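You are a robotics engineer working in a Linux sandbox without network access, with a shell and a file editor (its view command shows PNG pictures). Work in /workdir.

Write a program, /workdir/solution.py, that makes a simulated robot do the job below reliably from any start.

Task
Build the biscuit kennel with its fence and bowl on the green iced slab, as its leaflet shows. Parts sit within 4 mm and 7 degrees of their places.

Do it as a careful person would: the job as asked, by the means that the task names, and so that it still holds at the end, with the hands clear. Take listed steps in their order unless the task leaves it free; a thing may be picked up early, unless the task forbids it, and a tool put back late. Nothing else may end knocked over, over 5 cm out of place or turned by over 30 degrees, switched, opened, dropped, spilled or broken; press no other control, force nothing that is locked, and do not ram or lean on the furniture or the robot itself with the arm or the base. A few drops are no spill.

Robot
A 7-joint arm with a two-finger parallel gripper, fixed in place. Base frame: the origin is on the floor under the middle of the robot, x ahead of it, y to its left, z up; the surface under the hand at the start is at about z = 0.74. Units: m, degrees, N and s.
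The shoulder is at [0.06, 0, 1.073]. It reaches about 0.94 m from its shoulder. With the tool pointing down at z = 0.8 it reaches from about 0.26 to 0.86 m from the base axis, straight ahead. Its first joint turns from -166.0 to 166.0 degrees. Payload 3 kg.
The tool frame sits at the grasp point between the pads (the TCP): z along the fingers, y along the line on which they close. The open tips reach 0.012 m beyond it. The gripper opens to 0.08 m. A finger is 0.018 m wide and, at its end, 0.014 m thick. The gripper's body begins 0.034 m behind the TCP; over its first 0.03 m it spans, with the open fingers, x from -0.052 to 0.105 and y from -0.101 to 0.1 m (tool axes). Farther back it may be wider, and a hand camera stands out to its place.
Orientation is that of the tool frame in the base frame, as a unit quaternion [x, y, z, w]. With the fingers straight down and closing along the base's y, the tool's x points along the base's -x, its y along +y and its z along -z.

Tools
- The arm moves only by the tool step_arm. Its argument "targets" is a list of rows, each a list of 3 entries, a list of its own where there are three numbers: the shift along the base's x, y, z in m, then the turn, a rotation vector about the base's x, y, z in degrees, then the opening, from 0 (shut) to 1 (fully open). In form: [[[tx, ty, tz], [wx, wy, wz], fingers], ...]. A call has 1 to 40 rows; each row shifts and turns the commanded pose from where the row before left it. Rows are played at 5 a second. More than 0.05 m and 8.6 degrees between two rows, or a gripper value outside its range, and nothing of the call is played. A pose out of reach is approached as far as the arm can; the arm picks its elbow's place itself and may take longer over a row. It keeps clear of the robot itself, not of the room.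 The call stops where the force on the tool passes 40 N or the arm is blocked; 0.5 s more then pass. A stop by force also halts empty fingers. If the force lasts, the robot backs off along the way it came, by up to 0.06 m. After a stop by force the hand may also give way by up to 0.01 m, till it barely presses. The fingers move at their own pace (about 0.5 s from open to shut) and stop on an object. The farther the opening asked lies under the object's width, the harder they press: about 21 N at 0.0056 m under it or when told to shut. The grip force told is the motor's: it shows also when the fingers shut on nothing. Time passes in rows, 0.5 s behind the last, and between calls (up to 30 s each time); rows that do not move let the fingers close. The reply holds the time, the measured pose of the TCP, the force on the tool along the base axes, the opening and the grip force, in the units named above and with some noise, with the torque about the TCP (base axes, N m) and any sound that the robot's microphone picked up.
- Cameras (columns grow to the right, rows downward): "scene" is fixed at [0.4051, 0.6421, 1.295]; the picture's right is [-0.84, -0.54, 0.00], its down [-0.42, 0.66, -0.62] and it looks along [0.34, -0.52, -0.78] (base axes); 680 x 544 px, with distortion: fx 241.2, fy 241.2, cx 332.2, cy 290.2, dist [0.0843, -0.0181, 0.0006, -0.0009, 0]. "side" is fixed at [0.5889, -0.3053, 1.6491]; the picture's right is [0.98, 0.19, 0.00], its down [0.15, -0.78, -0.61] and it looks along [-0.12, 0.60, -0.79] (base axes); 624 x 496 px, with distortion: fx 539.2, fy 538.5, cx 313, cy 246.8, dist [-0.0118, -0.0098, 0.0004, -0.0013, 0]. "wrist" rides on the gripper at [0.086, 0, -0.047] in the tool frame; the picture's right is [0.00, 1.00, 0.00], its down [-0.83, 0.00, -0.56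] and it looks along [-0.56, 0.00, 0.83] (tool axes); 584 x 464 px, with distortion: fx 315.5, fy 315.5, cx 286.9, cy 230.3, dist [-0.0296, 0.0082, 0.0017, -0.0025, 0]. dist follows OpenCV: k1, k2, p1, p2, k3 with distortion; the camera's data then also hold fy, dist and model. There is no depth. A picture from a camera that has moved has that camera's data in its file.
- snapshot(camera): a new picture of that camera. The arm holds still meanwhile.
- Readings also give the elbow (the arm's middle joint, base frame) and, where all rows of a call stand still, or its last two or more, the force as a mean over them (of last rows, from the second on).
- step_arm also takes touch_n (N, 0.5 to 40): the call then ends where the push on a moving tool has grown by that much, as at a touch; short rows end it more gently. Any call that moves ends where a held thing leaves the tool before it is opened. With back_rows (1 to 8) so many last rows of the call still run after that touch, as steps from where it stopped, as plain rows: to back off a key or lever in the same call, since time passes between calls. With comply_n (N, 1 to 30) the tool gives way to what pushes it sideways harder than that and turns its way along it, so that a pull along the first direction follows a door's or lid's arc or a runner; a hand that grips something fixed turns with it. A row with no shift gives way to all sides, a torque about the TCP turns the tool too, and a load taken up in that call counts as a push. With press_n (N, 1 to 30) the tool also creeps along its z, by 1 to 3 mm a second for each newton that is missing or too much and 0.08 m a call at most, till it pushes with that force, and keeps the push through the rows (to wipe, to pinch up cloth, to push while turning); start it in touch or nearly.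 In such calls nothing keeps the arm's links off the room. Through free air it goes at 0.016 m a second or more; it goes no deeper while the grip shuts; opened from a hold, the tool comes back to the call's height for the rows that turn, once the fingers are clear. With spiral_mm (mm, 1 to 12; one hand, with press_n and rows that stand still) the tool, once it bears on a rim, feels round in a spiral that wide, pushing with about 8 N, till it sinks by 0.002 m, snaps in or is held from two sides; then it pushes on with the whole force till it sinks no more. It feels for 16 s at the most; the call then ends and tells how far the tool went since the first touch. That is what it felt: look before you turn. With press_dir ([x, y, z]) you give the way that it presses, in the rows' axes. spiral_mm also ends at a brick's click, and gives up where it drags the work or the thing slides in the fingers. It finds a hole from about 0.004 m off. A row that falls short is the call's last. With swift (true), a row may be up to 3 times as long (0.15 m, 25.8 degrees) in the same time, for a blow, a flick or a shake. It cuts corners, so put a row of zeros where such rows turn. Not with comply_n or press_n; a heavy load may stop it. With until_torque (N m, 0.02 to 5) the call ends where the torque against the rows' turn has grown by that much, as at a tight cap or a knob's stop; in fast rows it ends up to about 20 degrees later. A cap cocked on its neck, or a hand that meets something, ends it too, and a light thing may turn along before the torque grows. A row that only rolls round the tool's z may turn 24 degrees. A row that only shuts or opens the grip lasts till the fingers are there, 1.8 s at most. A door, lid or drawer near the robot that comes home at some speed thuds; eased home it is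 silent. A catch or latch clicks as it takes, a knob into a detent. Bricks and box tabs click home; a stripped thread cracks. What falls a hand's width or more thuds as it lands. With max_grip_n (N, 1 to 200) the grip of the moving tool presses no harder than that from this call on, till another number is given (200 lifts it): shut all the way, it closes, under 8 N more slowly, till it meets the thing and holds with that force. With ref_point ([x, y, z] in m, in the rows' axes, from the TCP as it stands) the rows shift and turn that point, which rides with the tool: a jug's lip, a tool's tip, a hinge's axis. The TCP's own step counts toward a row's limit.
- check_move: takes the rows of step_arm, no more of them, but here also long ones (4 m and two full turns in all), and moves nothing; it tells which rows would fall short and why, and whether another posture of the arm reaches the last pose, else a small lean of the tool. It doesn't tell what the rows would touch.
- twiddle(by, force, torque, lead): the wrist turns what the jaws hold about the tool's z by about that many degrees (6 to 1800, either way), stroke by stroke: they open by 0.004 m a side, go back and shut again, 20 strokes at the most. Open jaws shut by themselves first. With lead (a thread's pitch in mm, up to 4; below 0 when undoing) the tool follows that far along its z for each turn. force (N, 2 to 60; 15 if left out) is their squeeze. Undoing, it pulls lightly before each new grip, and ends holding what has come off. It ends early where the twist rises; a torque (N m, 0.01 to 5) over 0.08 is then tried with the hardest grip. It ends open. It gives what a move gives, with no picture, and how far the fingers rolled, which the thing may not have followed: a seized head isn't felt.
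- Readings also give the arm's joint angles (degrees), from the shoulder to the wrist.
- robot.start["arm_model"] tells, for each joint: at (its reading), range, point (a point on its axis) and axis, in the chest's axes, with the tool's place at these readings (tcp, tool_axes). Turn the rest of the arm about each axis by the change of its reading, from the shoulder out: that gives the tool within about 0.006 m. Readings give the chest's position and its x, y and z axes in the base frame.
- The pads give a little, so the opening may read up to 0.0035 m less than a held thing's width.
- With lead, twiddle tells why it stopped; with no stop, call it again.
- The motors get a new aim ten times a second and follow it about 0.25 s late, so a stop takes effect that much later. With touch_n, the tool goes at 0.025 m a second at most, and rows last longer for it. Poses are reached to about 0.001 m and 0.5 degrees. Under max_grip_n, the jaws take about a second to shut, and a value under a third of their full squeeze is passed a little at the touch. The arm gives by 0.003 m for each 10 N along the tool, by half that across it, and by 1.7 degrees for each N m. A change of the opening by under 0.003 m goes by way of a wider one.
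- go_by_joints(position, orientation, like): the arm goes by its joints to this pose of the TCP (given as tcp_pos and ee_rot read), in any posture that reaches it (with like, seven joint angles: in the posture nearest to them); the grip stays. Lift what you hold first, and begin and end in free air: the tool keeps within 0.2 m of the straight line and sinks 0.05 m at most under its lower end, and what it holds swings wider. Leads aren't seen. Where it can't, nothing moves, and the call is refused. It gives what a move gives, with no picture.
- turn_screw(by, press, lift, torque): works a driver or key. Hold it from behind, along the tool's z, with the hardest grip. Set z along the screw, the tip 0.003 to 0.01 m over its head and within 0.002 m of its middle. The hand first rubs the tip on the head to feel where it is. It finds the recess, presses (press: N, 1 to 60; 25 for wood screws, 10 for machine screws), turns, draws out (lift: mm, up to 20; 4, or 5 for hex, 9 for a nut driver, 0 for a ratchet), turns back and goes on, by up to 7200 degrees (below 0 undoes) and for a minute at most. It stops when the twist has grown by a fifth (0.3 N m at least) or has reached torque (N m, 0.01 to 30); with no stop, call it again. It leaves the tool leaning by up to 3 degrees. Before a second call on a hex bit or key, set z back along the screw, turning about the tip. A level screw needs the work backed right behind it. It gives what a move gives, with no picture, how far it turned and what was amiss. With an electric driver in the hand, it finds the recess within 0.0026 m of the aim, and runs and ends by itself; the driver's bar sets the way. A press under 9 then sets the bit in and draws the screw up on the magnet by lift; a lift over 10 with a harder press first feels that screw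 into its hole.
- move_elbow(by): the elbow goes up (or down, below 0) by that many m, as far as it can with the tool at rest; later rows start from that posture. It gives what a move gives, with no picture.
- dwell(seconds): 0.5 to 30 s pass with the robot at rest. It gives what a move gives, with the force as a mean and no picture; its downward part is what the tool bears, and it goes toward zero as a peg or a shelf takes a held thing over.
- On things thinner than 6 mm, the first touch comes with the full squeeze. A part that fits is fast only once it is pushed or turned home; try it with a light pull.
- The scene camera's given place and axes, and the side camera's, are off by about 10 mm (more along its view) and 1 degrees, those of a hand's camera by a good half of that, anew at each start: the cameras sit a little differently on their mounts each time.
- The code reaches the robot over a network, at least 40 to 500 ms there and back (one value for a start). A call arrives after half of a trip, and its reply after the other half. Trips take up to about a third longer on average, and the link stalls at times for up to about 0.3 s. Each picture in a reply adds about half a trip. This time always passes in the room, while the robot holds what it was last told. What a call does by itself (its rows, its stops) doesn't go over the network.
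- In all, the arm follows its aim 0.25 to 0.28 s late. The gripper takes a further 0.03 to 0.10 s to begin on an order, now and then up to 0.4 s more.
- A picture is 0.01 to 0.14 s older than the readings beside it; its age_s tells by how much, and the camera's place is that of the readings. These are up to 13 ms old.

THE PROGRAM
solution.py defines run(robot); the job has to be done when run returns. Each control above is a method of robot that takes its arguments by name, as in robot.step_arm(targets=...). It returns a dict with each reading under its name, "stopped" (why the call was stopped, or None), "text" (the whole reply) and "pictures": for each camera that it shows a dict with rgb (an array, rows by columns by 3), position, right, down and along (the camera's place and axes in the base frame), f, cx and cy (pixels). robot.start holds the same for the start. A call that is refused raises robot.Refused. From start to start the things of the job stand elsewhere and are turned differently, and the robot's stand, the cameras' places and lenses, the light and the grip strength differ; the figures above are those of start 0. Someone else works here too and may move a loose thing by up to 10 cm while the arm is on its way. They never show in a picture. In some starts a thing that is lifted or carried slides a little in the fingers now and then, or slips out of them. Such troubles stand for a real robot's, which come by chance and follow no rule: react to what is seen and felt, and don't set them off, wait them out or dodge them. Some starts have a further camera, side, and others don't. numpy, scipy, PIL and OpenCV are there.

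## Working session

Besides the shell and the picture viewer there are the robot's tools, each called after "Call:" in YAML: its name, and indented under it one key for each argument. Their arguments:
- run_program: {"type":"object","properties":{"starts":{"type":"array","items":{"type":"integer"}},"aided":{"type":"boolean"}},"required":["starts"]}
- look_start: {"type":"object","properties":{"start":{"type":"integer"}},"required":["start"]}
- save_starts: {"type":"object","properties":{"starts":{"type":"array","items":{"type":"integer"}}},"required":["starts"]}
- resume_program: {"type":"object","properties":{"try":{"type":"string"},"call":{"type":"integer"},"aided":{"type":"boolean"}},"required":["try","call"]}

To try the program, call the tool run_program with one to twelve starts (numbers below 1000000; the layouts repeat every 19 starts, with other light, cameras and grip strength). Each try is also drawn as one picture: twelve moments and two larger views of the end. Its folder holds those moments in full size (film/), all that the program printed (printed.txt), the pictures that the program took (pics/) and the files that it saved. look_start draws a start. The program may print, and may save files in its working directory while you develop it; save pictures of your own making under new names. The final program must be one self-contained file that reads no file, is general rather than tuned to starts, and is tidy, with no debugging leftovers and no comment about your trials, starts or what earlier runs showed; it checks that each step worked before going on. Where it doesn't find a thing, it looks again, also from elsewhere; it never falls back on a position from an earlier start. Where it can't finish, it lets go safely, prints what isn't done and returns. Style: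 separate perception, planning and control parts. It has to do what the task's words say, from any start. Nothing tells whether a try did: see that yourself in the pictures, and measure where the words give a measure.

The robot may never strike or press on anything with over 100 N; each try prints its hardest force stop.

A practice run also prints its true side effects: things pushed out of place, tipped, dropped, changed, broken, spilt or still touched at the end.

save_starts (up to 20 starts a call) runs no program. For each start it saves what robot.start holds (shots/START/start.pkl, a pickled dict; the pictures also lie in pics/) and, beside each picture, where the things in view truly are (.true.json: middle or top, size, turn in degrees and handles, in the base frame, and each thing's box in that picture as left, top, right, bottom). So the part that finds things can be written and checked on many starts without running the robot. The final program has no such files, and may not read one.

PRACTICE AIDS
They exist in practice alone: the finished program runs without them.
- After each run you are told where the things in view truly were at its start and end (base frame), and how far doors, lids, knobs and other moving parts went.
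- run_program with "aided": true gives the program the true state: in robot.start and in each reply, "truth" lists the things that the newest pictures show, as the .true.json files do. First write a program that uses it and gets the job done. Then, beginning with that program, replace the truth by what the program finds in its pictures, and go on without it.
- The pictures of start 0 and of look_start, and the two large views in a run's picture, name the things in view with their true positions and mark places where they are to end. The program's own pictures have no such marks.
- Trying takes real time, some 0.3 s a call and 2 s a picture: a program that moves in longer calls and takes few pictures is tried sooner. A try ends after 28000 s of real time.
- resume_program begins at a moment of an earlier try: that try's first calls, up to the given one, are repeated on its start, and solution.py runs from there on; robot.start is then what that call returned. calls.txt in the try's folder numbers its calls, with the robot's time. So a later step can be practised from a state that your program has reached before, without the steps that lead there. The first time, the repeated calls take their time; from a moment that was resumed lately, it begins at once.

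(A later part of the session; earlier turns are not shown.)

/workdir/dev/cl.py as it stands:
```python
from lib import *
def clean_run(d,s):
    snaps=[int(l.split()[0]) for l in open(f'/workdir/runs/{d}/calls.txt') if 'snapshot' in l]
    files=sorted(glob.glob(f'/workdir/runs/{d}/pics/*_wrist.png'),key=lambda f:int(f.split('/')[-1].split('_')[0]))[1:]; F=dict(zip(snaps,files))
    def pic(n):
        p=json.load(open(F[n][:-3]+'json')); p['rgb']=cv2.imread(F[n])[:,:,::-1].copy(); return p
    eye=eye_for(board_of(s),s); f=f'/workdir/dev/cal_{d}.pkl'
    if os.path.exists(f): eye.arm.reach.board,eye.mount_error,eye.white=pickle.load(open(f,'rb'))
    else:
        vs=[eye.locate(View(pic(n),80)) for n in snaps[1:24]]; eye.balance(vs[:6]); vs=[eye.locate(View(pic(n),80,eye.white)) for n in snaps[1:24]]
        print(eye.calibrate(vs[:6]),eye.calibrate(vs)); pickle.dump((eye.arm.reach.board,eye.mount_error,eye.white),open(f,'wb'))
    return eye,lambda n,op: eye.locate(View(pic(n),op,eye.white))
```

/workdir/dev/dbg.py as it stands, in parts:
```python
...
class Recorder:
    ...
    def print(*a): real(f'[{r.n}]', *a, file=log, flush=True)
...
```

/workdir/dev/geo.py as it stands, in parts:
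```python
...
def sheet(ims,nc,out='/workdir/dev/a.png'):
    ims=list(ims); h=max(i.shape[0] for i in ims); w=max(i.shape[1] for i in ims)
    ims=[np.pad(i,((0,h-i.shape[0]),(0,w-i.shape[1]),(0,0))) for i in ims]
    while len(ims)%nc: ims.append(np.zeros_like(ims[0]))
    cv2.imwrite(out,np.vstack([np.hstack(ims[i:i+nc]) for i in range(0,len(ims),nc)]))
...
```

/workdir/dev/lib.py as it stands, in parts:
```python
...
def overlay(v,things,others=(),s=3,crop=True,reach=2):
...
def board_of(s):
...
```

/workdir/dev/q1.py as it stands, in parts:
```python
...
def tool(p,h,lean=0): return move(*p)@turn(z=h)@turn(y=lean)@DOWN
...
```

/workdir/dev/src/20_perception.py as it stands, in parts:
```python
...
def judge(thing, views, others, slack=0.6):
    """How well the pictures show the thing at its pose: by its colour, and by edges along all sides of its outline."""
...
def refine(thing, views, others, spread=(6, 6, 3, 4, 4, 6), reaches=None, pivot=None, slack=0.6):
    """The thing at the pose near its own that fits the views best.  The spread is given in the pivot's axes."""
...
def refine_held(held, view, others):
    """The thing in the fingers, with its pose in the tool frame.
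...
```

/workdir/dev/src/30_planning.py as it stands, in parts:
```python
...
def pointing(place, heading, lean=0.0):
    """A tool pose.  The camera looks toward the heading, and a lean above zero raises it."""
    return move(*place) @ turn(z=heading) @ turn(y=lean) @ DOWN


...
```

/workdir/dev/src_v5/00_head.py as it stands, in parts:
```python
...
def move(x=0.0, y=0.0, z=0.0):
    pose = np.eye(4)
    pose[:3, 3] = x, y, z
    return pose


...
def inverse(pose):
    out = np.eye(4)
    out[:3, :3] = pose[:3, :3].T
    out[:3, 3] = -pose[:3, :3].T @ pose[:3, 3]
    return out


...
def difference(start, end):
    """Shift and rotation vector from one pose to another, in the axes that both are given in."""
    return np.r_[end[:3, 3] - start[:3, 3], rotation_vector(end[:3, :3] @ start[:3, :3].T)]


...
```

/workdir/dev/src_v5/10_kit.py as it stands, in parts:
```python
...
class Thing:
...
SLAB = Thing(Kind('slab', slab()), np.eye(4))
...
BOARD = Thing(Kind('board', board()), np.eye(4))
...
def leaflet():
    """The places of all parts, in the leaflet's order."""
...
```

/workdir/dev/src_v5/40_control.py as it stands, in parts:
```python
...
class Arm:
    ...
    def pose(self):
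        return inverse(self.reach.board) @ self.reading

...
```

View /workdir/dev/a.png

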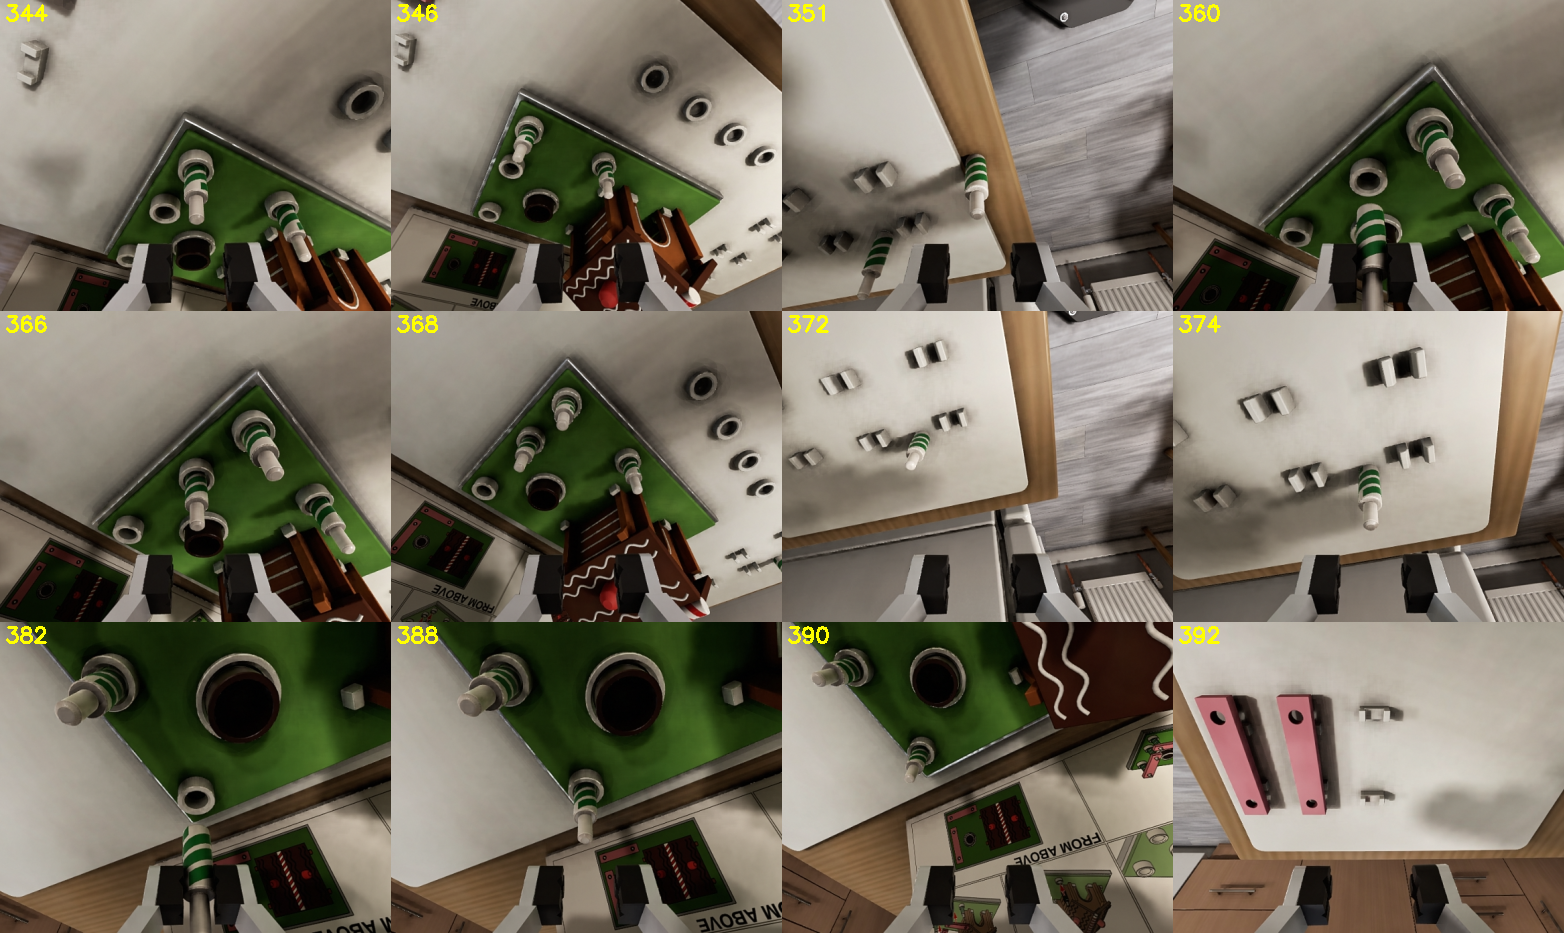

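```bash
cd /workdir/dev; cat > t70.py <<'E'
from cl import *
S=leaflet()
eye,V=clean_run('021_start205',205)
for k,hold,op,ns in ((1,pointing((0,0,81),0),7.3,(84,90,98,107,113,126)),(2,pointing((0,0,52),0),7.3,(174,182))):
    others=[BOARD,SLAB]+[Thing(q.kind,q.pose) for q in S[:k]]
    for n in ns:
        v=V(n,op); held=Thing(S[k].kind,inverse(hold)); r=refine_held(held,v,others); th=others[2:]+[Thing(r.kind,v.tool@r.pose)]
        t=refine(SLAB,[v],th,(5,5,.01,.01,.01,3),(12,8,6,4,2,1.5))
        print(n,difference(held.pose,r.pose).round(1),round(r.quality,2),'slab',difference(move(0,55),t.pose@move(0,55)).round(1),round(t.quality,2))
E
python t70.py; cd ..; for s in 200 201 202 203 204 206 207 209 211; do echo -n "$s: "; awk '{d=$2-p;p=$2; if($4=="snapshot"){printf "%d ", $1-q; q=$1}}' runs/021_start$s/calls.txt | cut -c48-; echo; done
```

```text
84 [-0.2 -0.4  6.2  0.1 -0.1  0. ] 1.16 slab [ 0.9 -0.1 -0.   0.  -0.  -0.1] 0.7
90 [-0.4 -0.1  0.1 -0.  -0.2 -0. ] 0.87 slab [ 0.5 -0.1 -0.   0.  -0.  -0. ] 0.61
98 [-0.2 -0.4  3.3  0.1 -0.1  0. ] 1.06 slab [ 0.7 -1.1 -0.   0.  -0.   0.1] 0.56
107 [-1.1 -0.1  3.2 -0.1 -0.7  0. ] 1.06 slab [ 3.5 -0.8 -0.  -0.  -0.   0.4] 0.57
113 [-1.  -0.2  3.2  0.  -0.6  0. ] 1.07 slab [ 2.4 -2.3 -0.   0.  -0.   0.5] 0.65
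126 [-0.2 -0.5  3.4  0.2 -0.1 -0.1] 1.01 slab [ 2.6 -4.8 -0.   0.  -0.   0.9] 0.61
174 [ 0.2 -0.5 -1.   0.2  0.3 -0.1] 0.88 slab [ 1.2 -5.7 -0.   0.   0.   1.1] 0.75
182 [-0.6 -0.2  2.6 -0.3 -0.5  0.2] 0.84 slab [ 0.6 -7.1 -0.  -0.   0.   1.1] 0.64
200:  2 2 7 7 2 2 2 8 7 2 2 2 10 8 2 2 2 7 10 2 2 2 9 6 2 3 2 9 9 2 2 2 9 7 2 3 2 8 6 2 3 2 9 7 2 2 2 8 6 2 2 2 9 6 2 3 2 10 9 2 3 2 9 10 2 2 2 10 7 2 4 2 2 2 2 2 2 2 

201:  2 2 9 9 2 2 2 7 7 2 3 2 9 10 2 3 2 6 9 2 2 2 8 7 2 2 2 7 6 2 2 2 9 8 2 3 2 8 7 2 2 2 10 9 2 3 2 10 8 2 4 2 10 8 2 2 2 9 10 2 2 2 9 7 2 2 2 10 8 2 4 2 2 2 3 2 2 2 

202:  2 2 10 6 2 2 2 7 6 2 2 2 7 10 2 2 2 6 7 2 2 2 8 7 2 3 2 6 9 2 2 2 8 6 2 2 2 7 6 2 3 2 7 7 2 2 2 9 6 2 2 2 7 8 2 3 2 9 6 2 2 2 6 7 2 2 2 9 6 2 4 2 2 2 2 2 2 3 

203:  2 2 7 8 2 2 2 9 8 2 2 2 7 9 2 2 2 7 9 2 2 2 7 6 2 3 2 7 2 4 7 7 4 5 9 2 2 2 8 7 2 3 2 13 2 2 3 2 2 8 7 2 3 2 9 8 2 2 2 7 9 2 3 2 10 6 2 3 2 7 7 2 2 2 6 9 2 2 2 9 7 2 3 2 2 2 2 2 2 2 

204:  2 2 7 6 2 2 2 7 8 2 2 2 7 7 2 3 2 7 7 2 2 2 7 6 2 3 2 6 8 2 2 2 7 8 2 2 2 8 6 2 3 2 9 7 2 3 2 7 8 2 3 2 9 8 2 5 2 10 8 2 2 2 6 6 2 2 2 8 6 2 4 2 2 2 3 2 2 3 

206:  2 2 7 6 2 2 2 9 7 2 2 2 10 14 2 3 2 7 10 2 2 2 8 7 2 2 2 7 9 2 2 2 7 7 2 2 2 7 7 2 2 2 8 7 2 2 2 7 9 2 3 2 9 8 2 4 2 10 9 2 2 2 9 7 2 2 2 11 8 2 4 2 2 2 3 2 2 2 

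207:  2 2 11 6 2 2 2 7 6 2 2 2 8 7 2 2 2 10 2 2 2 2 2 9 6 2 2 2 6 7 2 2 2 8 6 2 3 2 10 8 2 2 2 9 6 2 2 2 6 6 2 2 2 8 6 2 3 2 10 7 2 2 2 7 6 2 3 2 9 8 2 3 2 10 11 2 4 2 8 6 2 2 2 8 8 2 3 2 2 2 3 2 2 2 

209:  2 2 7 6 2 2 2 9 8 2 2 2 9 7 2 2 2 7 10 2 2 2 8 7 2 3 2 7 8 2 2 2 8 7 2 2 2 8 6 2 2 2 8 6 2 2 2 8 8 2 2 2 9 7 2 3 2 8 10 2 2 2 8 9 2 2 2 9 7 2 4 2 2 2 3 2 2 2 

211:  2 2 8 3 6 2 2 2 8 9 2 2 2 8 8 2 3 2 7 7 2 2 2 9 7 2 3 2 8 8 2 2 2 6 6 2 3 2 10 7 2 3 2 8 9 2 3 2 8 9 2 3 2 8 9 2 3 2 9 7 2 2 2 8 6 2 2 2 11 6 2 3 2 2 2 3 2 2 2 
```

```bash
cd /workdir/dev; cat > t71.py <<'E'
from cl import *
S=leaflet()
eye,V=clean_run('021_start205',205)
ns=[int(l.split()[0]) for l in open('/workdir/runs/021_start205/calls.txt') if 'snapshot' in l][:24]
print([(n,round(judge(SLAB,[V(n,80)],[]),2)) for n in ns], difference(np.eye(4),eye.mount_error), difference(board_of(205),eye.arm.reach.board),eye.white)
sheet([overlay(V(n,80),[SLAB],[],2,False)[:,:] for n in (ns[3],ns[11])],2)
E
python t71.py; python -c "
import cv2;a=cv2.imread('/workdir/dev/a.png');cv2.imwrite('/workdir/dev/a.png',cv2.resize(a,None,fx=.7,fy=.7,interpolation=cv2.INTER_AREA))"
```

```text
[(2, 0.49), (4, 0.74), (6, 0.49), (8, 0.84), (10, 0.43), (12, 0.39), (14, 0.74), (17, 0.0), (19, 0.24), (21, 0.0), (23, 0.25), (25, 0.38), (27, 0.5), (29, 0.56), (31, 0.6), (33, 0.6), (35, 0.42), (38, 0.0), (40, 0.0), (42, 0.0), (44, 0.0), (46, 0.65), (48, 0.6), (50, 0.45)] [-3.35 -3.06  1.2   0.49  0.44  0.29] [-0.05 -0.13  3.51  0.    0.   -0.08] [1.06 1.01 0.93]
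```

View /workdir/dev/a.png

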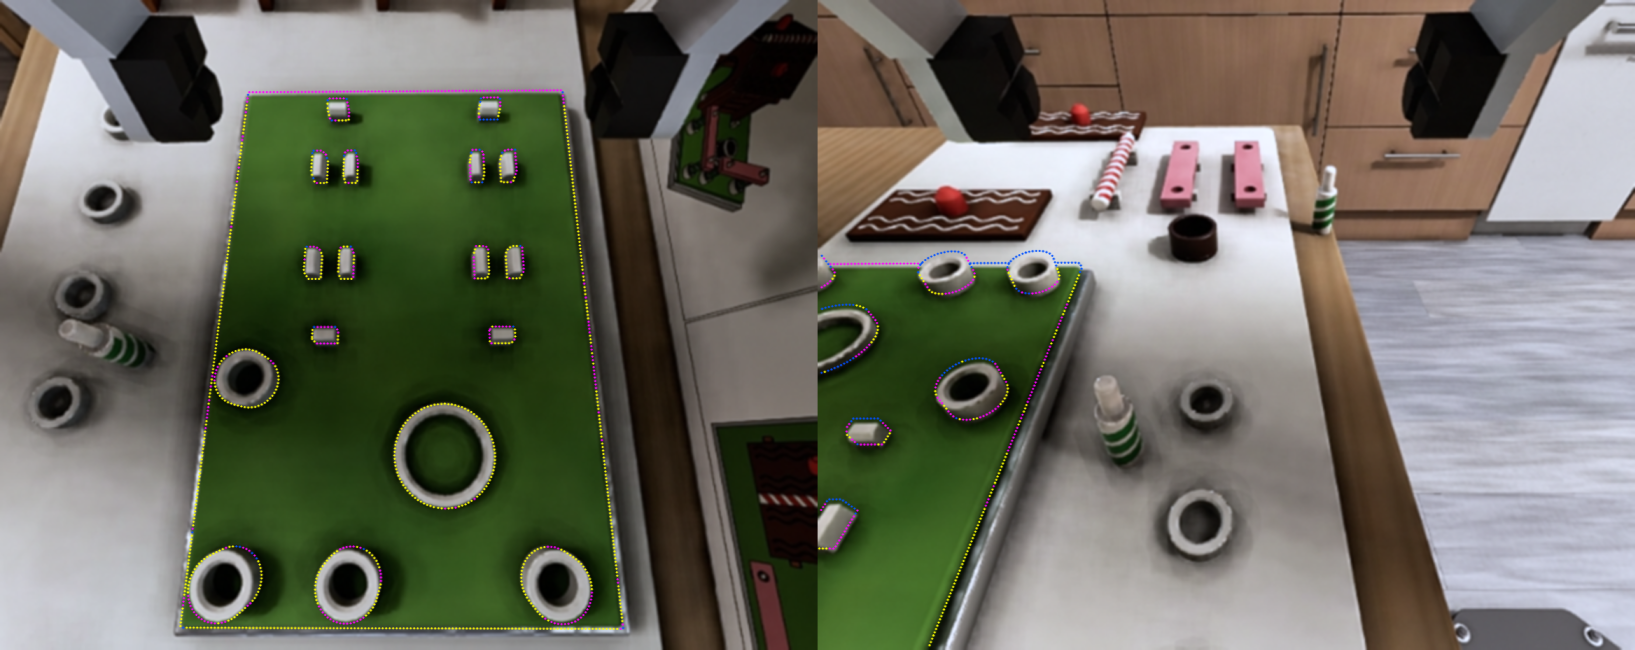

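```bash
cd /workdir; ls; ls dev dev/src; wc -l dev/src/*; ls runs | tail -20
```

```text
dev
pics
runs
shots
solution.py
start0
dev:
a.png
b.png
ba.py
base.py
build.sh
cal_008_21.pkl
cal_008_23.pkl
cal_008_26.pkl
cal_008_27.pkl
cal_008_28.pkl
cal_008_29.pkl
cal_008_30.pkl
cal_008_31.pkl
cal_008_33.pkl
cal_008_35.pkl
cal_008_36.pkl
cal_008_37.pkl
cal_009_38.pkl
cal_010_39.pkl
cal_010_40.pkl
cal_010_42.pkl
cal_010_43.pkl
cal_010_45.pkl
cal_010_46.pkl
cal_010_48.pkl
cal_010_49.pkl
cal_021_start205.pkl
cal_021_start208.pkl
cal_021_start210.pkl
cases
chk.py
cl.py
clean_021.py
collect.py
dbg.py
dims.py
drops.txt
e1.py
e10.py
e11.py
e12.py
e13.py
e2.py
e3.py
e4.py
e5.py
e6.py
e7.py
e8.py
e9.py
ed.py
eng.py
geo.py
hard
he0.npy
held22.pkl
held9.pkl
inj.txt
lib.py
lint.py
mont.py
ov.py
p.out
pics.py
post.pkl
probe.py
q1.py
src
src_v1
src_v2
src_v3
src_v4
src_v5
strip.py
t1.py
t10.py
t11.py
t12.py
t13.py
t14.py
t15.py
t16.py
t17.py
t18.py
t19.py
t2.py
t20.py
t21.py
t22.py
t23.py
t24.py
t25.py
t26.py
t27.py
t28.py
t29.py
t3.py
t30.py
t31.py
t32.py
t33.py
t34.py
t35.py
t36.py
t37.py
t38.py
t39.py
t4.py
t40.py
t41.py
t42.py
t43.py
t44.py
t45.py
t45_a.txt
t45_after.txt
t45_b.txt
t45_before.txt
t46.py
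t47.py
t48.py
t49.py
t5.py
t50.py
t50_a.txt
t50_b.txt
t51.py
t52.py
t53.py
t54.py
t55.py
t56.py
t57.py
t58.py
t58_a.txt
t58_b.txt
t59.py
t59_a.txt
t59_b.txt
t5_all.txt
t5_new.txt
t6.py
t60.py
t61.py
t62.py
t62.txt
t63.py
t64.py
t65.py
t66.py
t67.py
t68.py
t68_new.txt
t68_old.txt
t69.py
t7.py
t70.py
t71.py
t8.py
t9.py
x1.py

dev/src:
00_head.py
10_kit.py
20_perception.py
30_planning.py
40_control.py
50_job.py
   140 dev/src/00_head.py
   228 dev/src/10_kit.py
   656 dev/src/20_perception.py
   607 dev/src/30_planning.py
   119 dev/src/40_control.py
   401 dev/src/50_job.py
  2151 total
020_start116
020_start117
020_start118
020_start122
021_start200
021_start201
021_start202
021_start203
021_start204
021_start205
021_start206
021_start207
021_start208
021_start209
021_start210
021_start211
022_start205
022_start207
022_start208
022_start210
```

```bash
cd /workdir/dev; cat src/00_head* src/10_kit*
```

```text
"""Builds the biscuit kennel, its bowl and its fence on the iced slab.

Lengths are in mm and angles in degrees, except in the calls to the robot.  Poses are 4 x 4 matrices.  Most work is
done in the board frame: the origin lies on the baking board under its middle, x runs along the board toward the
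fence, y toward the leaflet and z up.  The file has five parts: geometry, the kit, perception, planning and control,
followed by the job itself.
"""
import itertools
from collections import Counter
from contextlib import suppress
from dataclasses import dataclass, field, replace
from functools import cache, cached_property

import cv2
import numpy as np
from scipy.spatial import ConvexHull
from scipy.spatial.transform import Rotation


class Trouble(Exception):
    """A step has not gone as planned."""


# ======================================================================================================================
# Geometry
# ======================================================================================================================

def move(x=0.0, y=0.0, z=0.0):
    pose = np.eye(4)
    pose[:3, 3] = x, y, z
    return pose


def turn(x=0.0, y=0.0, z=0.0):
    """The pose that turns by this rotation vector."""
    pose = np.eye(4)
    pose[:3, :3] = cv2.Rodrigues(np.radians([x, y, z]).astype(float))[0]
    return pose


def frame(axes, place):
    pose = move(*place)
    pose[:3, :3] = Rotation.from_matrix(axes).as_matrix()
    return pose


def inverse(pose):
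    out = np.eye(4)
    out[:3, :3] = pose[:3, :3].T
    out[:3, 3] = -pose[:3, :3].T @ pose[:3, 3]
    return out


def apply(pose, points):
    return np.asarray(points, float) @ pose[:3, :3].T + pose[:3, 3]


def twist(six):
    return move(*six[:3]) @ turn(*six[3:])


def rotation_vector(axes):
    return Rotation.from_matrix(axes).as_rotvec(degrees=True)


def difference(start, end):
    """Shift and rotation vector from one pose to another, in the axes that both are given in."""
    return np.r_[end[:3, 3] - start[:3, 3], rotation_vector(end[:3, :3] @ start[:3, :3].T)]


def far_apart(one, other, distance, angle):
    change = difference(one, other)
    return length(change[:3]) > distance or length(change[3:]) > angle


def length(vector):
    return float(np.linalg.norm(vector))


def unit(vector):
    return np.asarray(vector, float) / max(length(vector), 1e-12)


def bearing(vector):
    return float(np.degrees(np.arctan2(vector[1], vector[0])))


def angle_between(a, b):
    return float(np.degrees(np.arccos(np.clip(unit(a) @ unit(b), -1, 1))))


def swing(start, end):
    """The smallest turn that takes one direction into another."""
    return turn(*unit(np.cross(start, end)) * angle_between(start, end))


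def about(point, motion):
    """The motion, made about a point instead of the origin."""
    return move(*point) @ motion @ move(*-np.asarray(point))


def wrap(angle):
    return (angle + 180) % 360 - 180


def box(x0, x1, y0, y1, z0, z1):
    return np.array(list(itertools.product((x0, x1), (y0, y1), (z0, z1))), float)


def prism(outline, half):
    """A convex outline in the xz plane, drawn out along y."""
    return np.array([(x, y, z) for x, z in outline for y in (-half, half)], float)


def lathe(profile, sides=32):
    """A convex (radius, height) profile, turned about z."""
    around = np.arange(sides) * 2 * np.pi / sides
    return np.array([(r * np.cos(a), r * np.sin(a), z) for r, z in profile for a in around])


def mirrored(outline):
    return [(-x, z) for x, z in outline]


def lattice(low, high, spacing):
    """Evenly spread points in a box, its faces included."""
    axes = [np.linspace(a, b, int(np.ceil((b - a) / spacing)) + 1) for a, b in zip(low, high)]
    return np.stack(np.meshgrid(*axes, indexing='ij'), axis=-1).reshape(-1, len(axes))


def some(points, count):
    return points[np.random.default_rng(0).permutation(len(points))[:count]]


def without(things, thing):
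    return [other for other in things if other is not thing]


def ramp(value, zero, one):
    return np.clip((value - zero) / (one - zero), 0, 1)


# ======================================================================================================================
# The kit: shapes of the parts, of the slab and of the hand, and where the leaflet puts each part
# ======================================================================================================================

TABLE = -9.0                        # height of the table top
LAWN = 18.0                         # height of the slab's green icing
LAWN_MIDDLE, LAWN_SIZE = (0, 55), (260, 175)
TRAY, RIM = 12.0, 5.0               # height of the tray under the icing, and how far it stands out
KENNEL = move(-50, 60, LAWN)
SLOPE = 35.0                        # of the roof
SOCKETS = (32, -13), (112, -13), (112, 35), (112, 115)
BOWL_RING = 64, 73
DOWN = np.diag([-1.0, 1.0, -1.0, 1.0])      # the tool pointing down, its camera looking along x


class Solid:
    """A convex piece of one colour.  Pieces of one group merge into a single outline."""

    def __init__(self, corners, colour='white', group=0):
        self.corners, self.colour, self.group = corners, colour, group
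        self.planes = np.unique(ConvexHull(corners).equations.round(4), axis=0)
        self.middle = corners.mean(axis=0)
        self.radius = np.linalg.norm(corners - self.middle, axis=1).max()

    def distance(self, points):
        """How far outside the points are, at least; below zero inside."""
        return (points @ self.planes[:, :3].T + self.planes[:, 3]).max(axis=1)

    def surface(self, spacing):
        points = lattice(self.corners.min(axis=0), self.corners.max(axis=0), spacing)
        heights = points @ self.planes[:, :3].T + self.planes[:, 3]
        points = points - heights.max(axis=1, keepdims=True) * self.planes[heights.argmax(axis=1), :3]
        return points[(abs(heights.max(axis=1)) < spacing / 2) & (self.distance(points) < 0.3)]


@dataclass(eq=False)
class Kind:
    """A kind of thing.  The colour of its first solid is the one that it is known by."""
    name: str
    solids: list
    round: bool = False                                 # about its z axis
    flips: list = field(default_factory=list)           # other poses in which it looks and fits the same
    rests: list = field(default_factory=list)           # turns in which it comes to rest, the usual one first
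    stands: list = field(default_factory=list)          # turns to set it down in, the handiest first
    entry: float = 0.0                                  # height over its seat at which it is clear of its neighbours
    topples: bool = False                               # from its second stand it falls upright by itself
    snug: bool = True                                   # it is pushed into its seat, and not just laid there

    def __post_init__(self):
        self.colour = self.solids[0].colour
        self.corners = np.vstack([solid.corners for solid in self.solids])
        self.low, self.high = self.corners.min(axis=0), self.corners.max(axis=0)
        self.middle, self.radius = (self.low + self.high) / 2, length(self.high - self.low) / 2

    def distance(self, points, colour=None):
        return np.min([s.distance(points) for s in self.solids if colour in (None, s.colour)], axis=0)

    @cached_property
    def trim(self):
        """Its pieces of other colours, or else a speck."""
        return Kind(self.name, [s for s in self.solids if s.colour != self.colour] or [Solid(box(*(0, 0.01) * 3))])

    @cached_property
    def cloud(self):
        """Points that cover its surface."""
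        return np.vstack([self.corners] + [solid.surface(4) for solid in self.solids])

    @cached_property
    def core(self):
        """Points inside its coloured body."""
        points = lattice(self.low + 1.5, self.high - 1.5, 2.5)
        return some(points[self.distance(points, self.colour) < -1], 120)

    @cached_property
    def halo(self):
        """Points a little way outside it."""
        points = lattice(self.low - 9, self.high + 9, 3)
        return some(points[abs(self.distance(points) - 7) < 2], 160)


@dataclass(eq=False)
class Thing:
    kind: Kind
    pose: np.ndarray
    quality: float = 1.0            # how well the pictures bear the pose out, from 0 to 1

    @property
    def middle(self):
        return apply(self.pose, self.kind.middle)

    def distance(self, points):
        return self.kind.distance(apply(inverse(self.pose), points))

    def off(self, place):
        """How far it is from a place, and by what angle."""
        turns = [(inverse(place @ flip) @ self.pose)[:3, :3] for flip in [UPRIGHT] + self.kind.flips]
        angles = [angle_between(axes[:, 2], (0, 0, 1)) if self.kind.round else length(rotation_vector(axes))
                  for axes in turns]
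        return length(self.middle - apply(place, self.kind.middle)), min(angles)


def biscuit(outlines):
    """An upright biscuit from the convex pieces of its outline, each given for one side of its middle."""
    return [Solid(prism(side, 3.8), 'biscuit') for piece in outlines for side in (piece, mirrored(piece))]


def gable(arch):
    """A gable whose lower edge follows the arch from its middle to the slot for the side wall."""
    def top(x):
        return x, 99.8 - x * np.tan(np.radians(SLOPE))
    middle = [[a, b, top(b[0]), top(a[0])] for a, b in zip(arch, arch[1:]) if a[0] < b[0]]
    foot = [(35.2, 0.2), (44.8, 0.2), (44.8, 27.8), (35.2, 27.8)]
    leg = [(44.8, 0.2), (57.7, 0.2), top(57.7), top(44.8)]
    lip = [(51.8, 53.8), (57.2, 50.0), (66.4, 63.1), (61.0, 66.9)]
    return biscuit(middle + [foot, leg, lip])


def side_wall():
    return biscuit([[(0, 0.2), (33.2, 0.2), (35.2, 2.2), (35.2, 61.8), (0, 61.8)],
                    [(35.2, 29), (44.8, 29), (44.8, 61.8), (35.2, 61.8)],
                    [(44.8, 2.2), (46.8, 0.2), (57.7, 0.2), (57.7, 61.8), (44.8, 61.8)]])


def slab():
    (x, y), (long, wide) = LAWN_MIDDLE, LAWN_SIZE
    layers = [box(-long / 2 + inset, long / 2 - inset, -wide / 2 + inset, wide / 2 - inset, -depth, -depth)
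              for inset, depth in ((2, 0.2), (0.3, 2), (0.3, 5.5))]
    solids = [Solid(np.vstack(layers) + (x, y, LAWN), 'lawn')]
    icing = [lathe([(12, 0), (12, 11)]) + (*place, LAWN) for place in SOCKETS]
    icing.append(lathe([(21, 0), (21, 6)]) + (*BOWL_RING, LAWN))
    jaw = [(0, 0), (6, 0), (6, 9), (1.6, 9), (0, 6.8)]
    for row, side in itertools.product((-40, 40), (0, 180)):
        place = KENNEL @ move(y=row) @ turn(z=side)
        icing.append(apply(place @ move(x=58.8), prism(jaw, 4.9)))
        icing += [apply(place @ move(x=26.5) @ turn(z=way) @ move(x=4.8), prism(jaw, 6.3)) for way in (-90, 90)]
    return solids + [Solid(corners, group=1) for corners in icing]


def board():
    """The baking board with the tray of the slab and the low holders that the parts come in."""
    (x, y), (long, wide) = LAWN_MIDDLE, np.divide(LAWN_SIZE, 2) + RIM
    pieces = [box(-397, 397, -165, 165, TABLE, 0), box(x - long, x + long, y - wide, y + wide, 0, TRAY)]
    pieces += [lathe([(12, 0), (12, 7)], 12) + (x, -111, 0) for x in (-125, -70, -15, 40)]
    pieces += [box(-7, 7, 4.6, 11, 0, 10) * (1, side, 1) + (x, y, 0)
               for x in (-297, -243) for y in (-110, -35, 40, 115) for side in (-1, 1)]
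    pieces += [box(-4, 4, -12, 12, 0, 12) + (x, -25, 0) for x in (230, 310)]
    pieces += [box(-4, 4, -15, 15, 0, 7) + (x, y, 0) for x in (243, 297) for y in (-135, -80)]
    return [Solid(corners) for corners in pieces]


ABOUT = turn(z=180)
UPRIGHT, ON_SIDE, ON_FACE, OVERTURNED = np.eye(4), turn(y=90), turn(x=90), turn(x=180)
PLATE = dict(flips=[ABOUT], rests=[UPRIGHT, ON_FACE])
GABLE = dict(stands=[UPRIGHT, turn(y=-82.1), ON_FACE], entry=14, **PLATE)
ARCH = [(0, 51), (8.5, 48.7), (14.7, 42.5), (17, 34), (17, 0.2), (35.2, 0.2)]

CLOSED_GABLE = Kind('closed gable', gable([(0, 0.2), (35.2, 0.2)]), **GABLE)
DOORWAY_GABLE = Kind('doorway gable', gable(ARCH), **GABLE)
GABLES = CLOSED_GABLE, DOORWAY_GABLE
WALL = Kind('side wall', side_wall(), stands=[UPRIGHT, ON_SIDE, ON_FACE], entry=82, **PLATE)
ROOF = Kind('roof', [Solid(box(-32.8, 32.8, -61.8, 61.8, 0.2, 6), 'cocoa'),
                     Solid(lathe([(8.9, 6), (8.9, 19), (4.3, 23.8)]), 'red', group=1)],
            flips=[ABOUT], rests=[UPRIGHT, turn(y=150)], stands=[UPRIGHT, turn(x=80), turn(y=150)], entry=18,
            topples=True, snug=False)
STICK = Kind('ridge stick', [Solid(lathe([(5.9, -58), (5.9, 58)]), 'red'),
                             Solid(lathe([(5.9, 58), (5.9, 61.8)])), Solid(lathe([(5.9, -58), (5.9, -61.8)]))],
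             round=True, flips=[OVERTURNED], rests=[ON_SIDE], stands=[ON_SIDE], entry=14, snug=False)
BOWL = Kind('bowl', [Solid(lathe([(14.8, 0.2), (15.8, 1.2), (15.8, 17), (14.8, 18)]), 'carob')],
            round=True, rests=[UPRIGHT, ON_SIDE], stands=[UPRIGHT, turn(y=35), ON_SIDE], entry=14, topples=True)
POST = Kind('post', [Solid(lathe([(6.9, 4), (6.9, 29)]), 'mint'),
                     Solid(lathe([(5.3, 0.1), (6.9, 2), (6.9, 4)])), Solid(lathe([(6.9, 29), (6.9, 33.6)])),
                     Solid(lathe([(3.9, 33.6), (3.9, 47.8), (2.2, 50)]))],
            round=True, rests=[UPRIGHT, ON_SIDE], stands=[UPRIGHT, ON_SIDE], entry=22)
RAIL = Kind('rail', [Solid(box(-53.8, 53.8, -10.8, 10.8, -3.8, 3.8), 'pink')],
            flips=[ABOUT, OVERTURNED, ABOUT @ OVERTURNED], rests=[UPRIGHT, ON_FACE], stands=[UPRIGHT, turn(x=64)],
            entry=22, topples=True)

SLAB = Thing(Kind('slab', slab()), np.eye(4))
BARE_SLAB = Kind('slab', SLAB.kind.solids[:1])
BOARD = Thing(Kind('board', board()), np.eye(4))
FINGER = Kind('finger', [Solid(box(-10, 10, 0, 14.5, -8, 12.5)),
                         Solid(np.vstack([box(-10, 10, 3, 15, -1, 0), box(-12, 12, 8, 29, -60, -22)]))])


def fingers(tool, opening):
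    return [Thing(FINGER, tool @ side @ move(y=opening / 2)) for side in (UPRIGHT, ABOUT)]


def off_slab(x, y):
    """How far these places are from the slab, seen from above; below zero on it."""
    return np.maximum(abs(x - LAWN_MIDDLE[0]) - LAWN_SIZE[0] / 2, abs(y - LAWN_MIDDLE[1]) - LAWN_SIZE[1] / 2)


def ground(x, y):
    """The height of what lies under these places: slab, tray, board or table."""
    off = off_slab(x, y)
    return np.select([off <= 0, off <= RIM, (abs(x) <= 397) & (abs(y) <= 165)], [LAWN, TRAY, 0.0], TABLE)


@dataclass(eq=False)
class Seat:
    name: str
    kind: Kind
    pose: np.ndarray
    drop: float = 0.0               # the part is let go this much higher, where the fingers have no room

    def takes(self, thing):
        """Whether the thing sits here, with a margin for the error of measuring it."""
        distance, angle = thing.off(self.pose)
        return thing.kind is self.kind and distance < 3 and angle < 5


def leaflet():
    """The places of all parts, in the leaflet's order."""
    ridge = KENNEL @ move(z=100)
    return [Seat('back gable', CLOSED_GABLE, KENNEL @ move(y=40)),
            Seat('front gable', DOORWAY_GABLE, KENNEL @ move(y=-40)),
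            Seat('right wall', WALL, KENNEL @ move(x=40) @ turn(z=90)),
            Seat('left wall', WALL, KENNEL @ move(x=-40) @ turn(z=90)),
            Seat('left roof', ROOF, ridge @ turn(y=-SLOPE) @ move(x=-34.6)),
            Seat('right roof', ROOF, ridge @ turn(y=SLOPE) @ move(x=34.6)),
            Seat('ridge stick', STICK, ridge @ move(z=6.3) @ turn(z=90) @ ON_SIDE, drop=4),
            Seat('bowl', BOWL, move(*BOWL_RING, LAWN)),
            *(Seat(f'post {n + 1}', POST, move(*place, LAWN)) for n, place in enumerate(SOCKETS)),
            Seat('side rail', RAIL, move(112, 75, LAWN + 38) @ turn(z=90)),
            Seat('front rail', RAIL, move(72, -13, LAWN + 38))]
```

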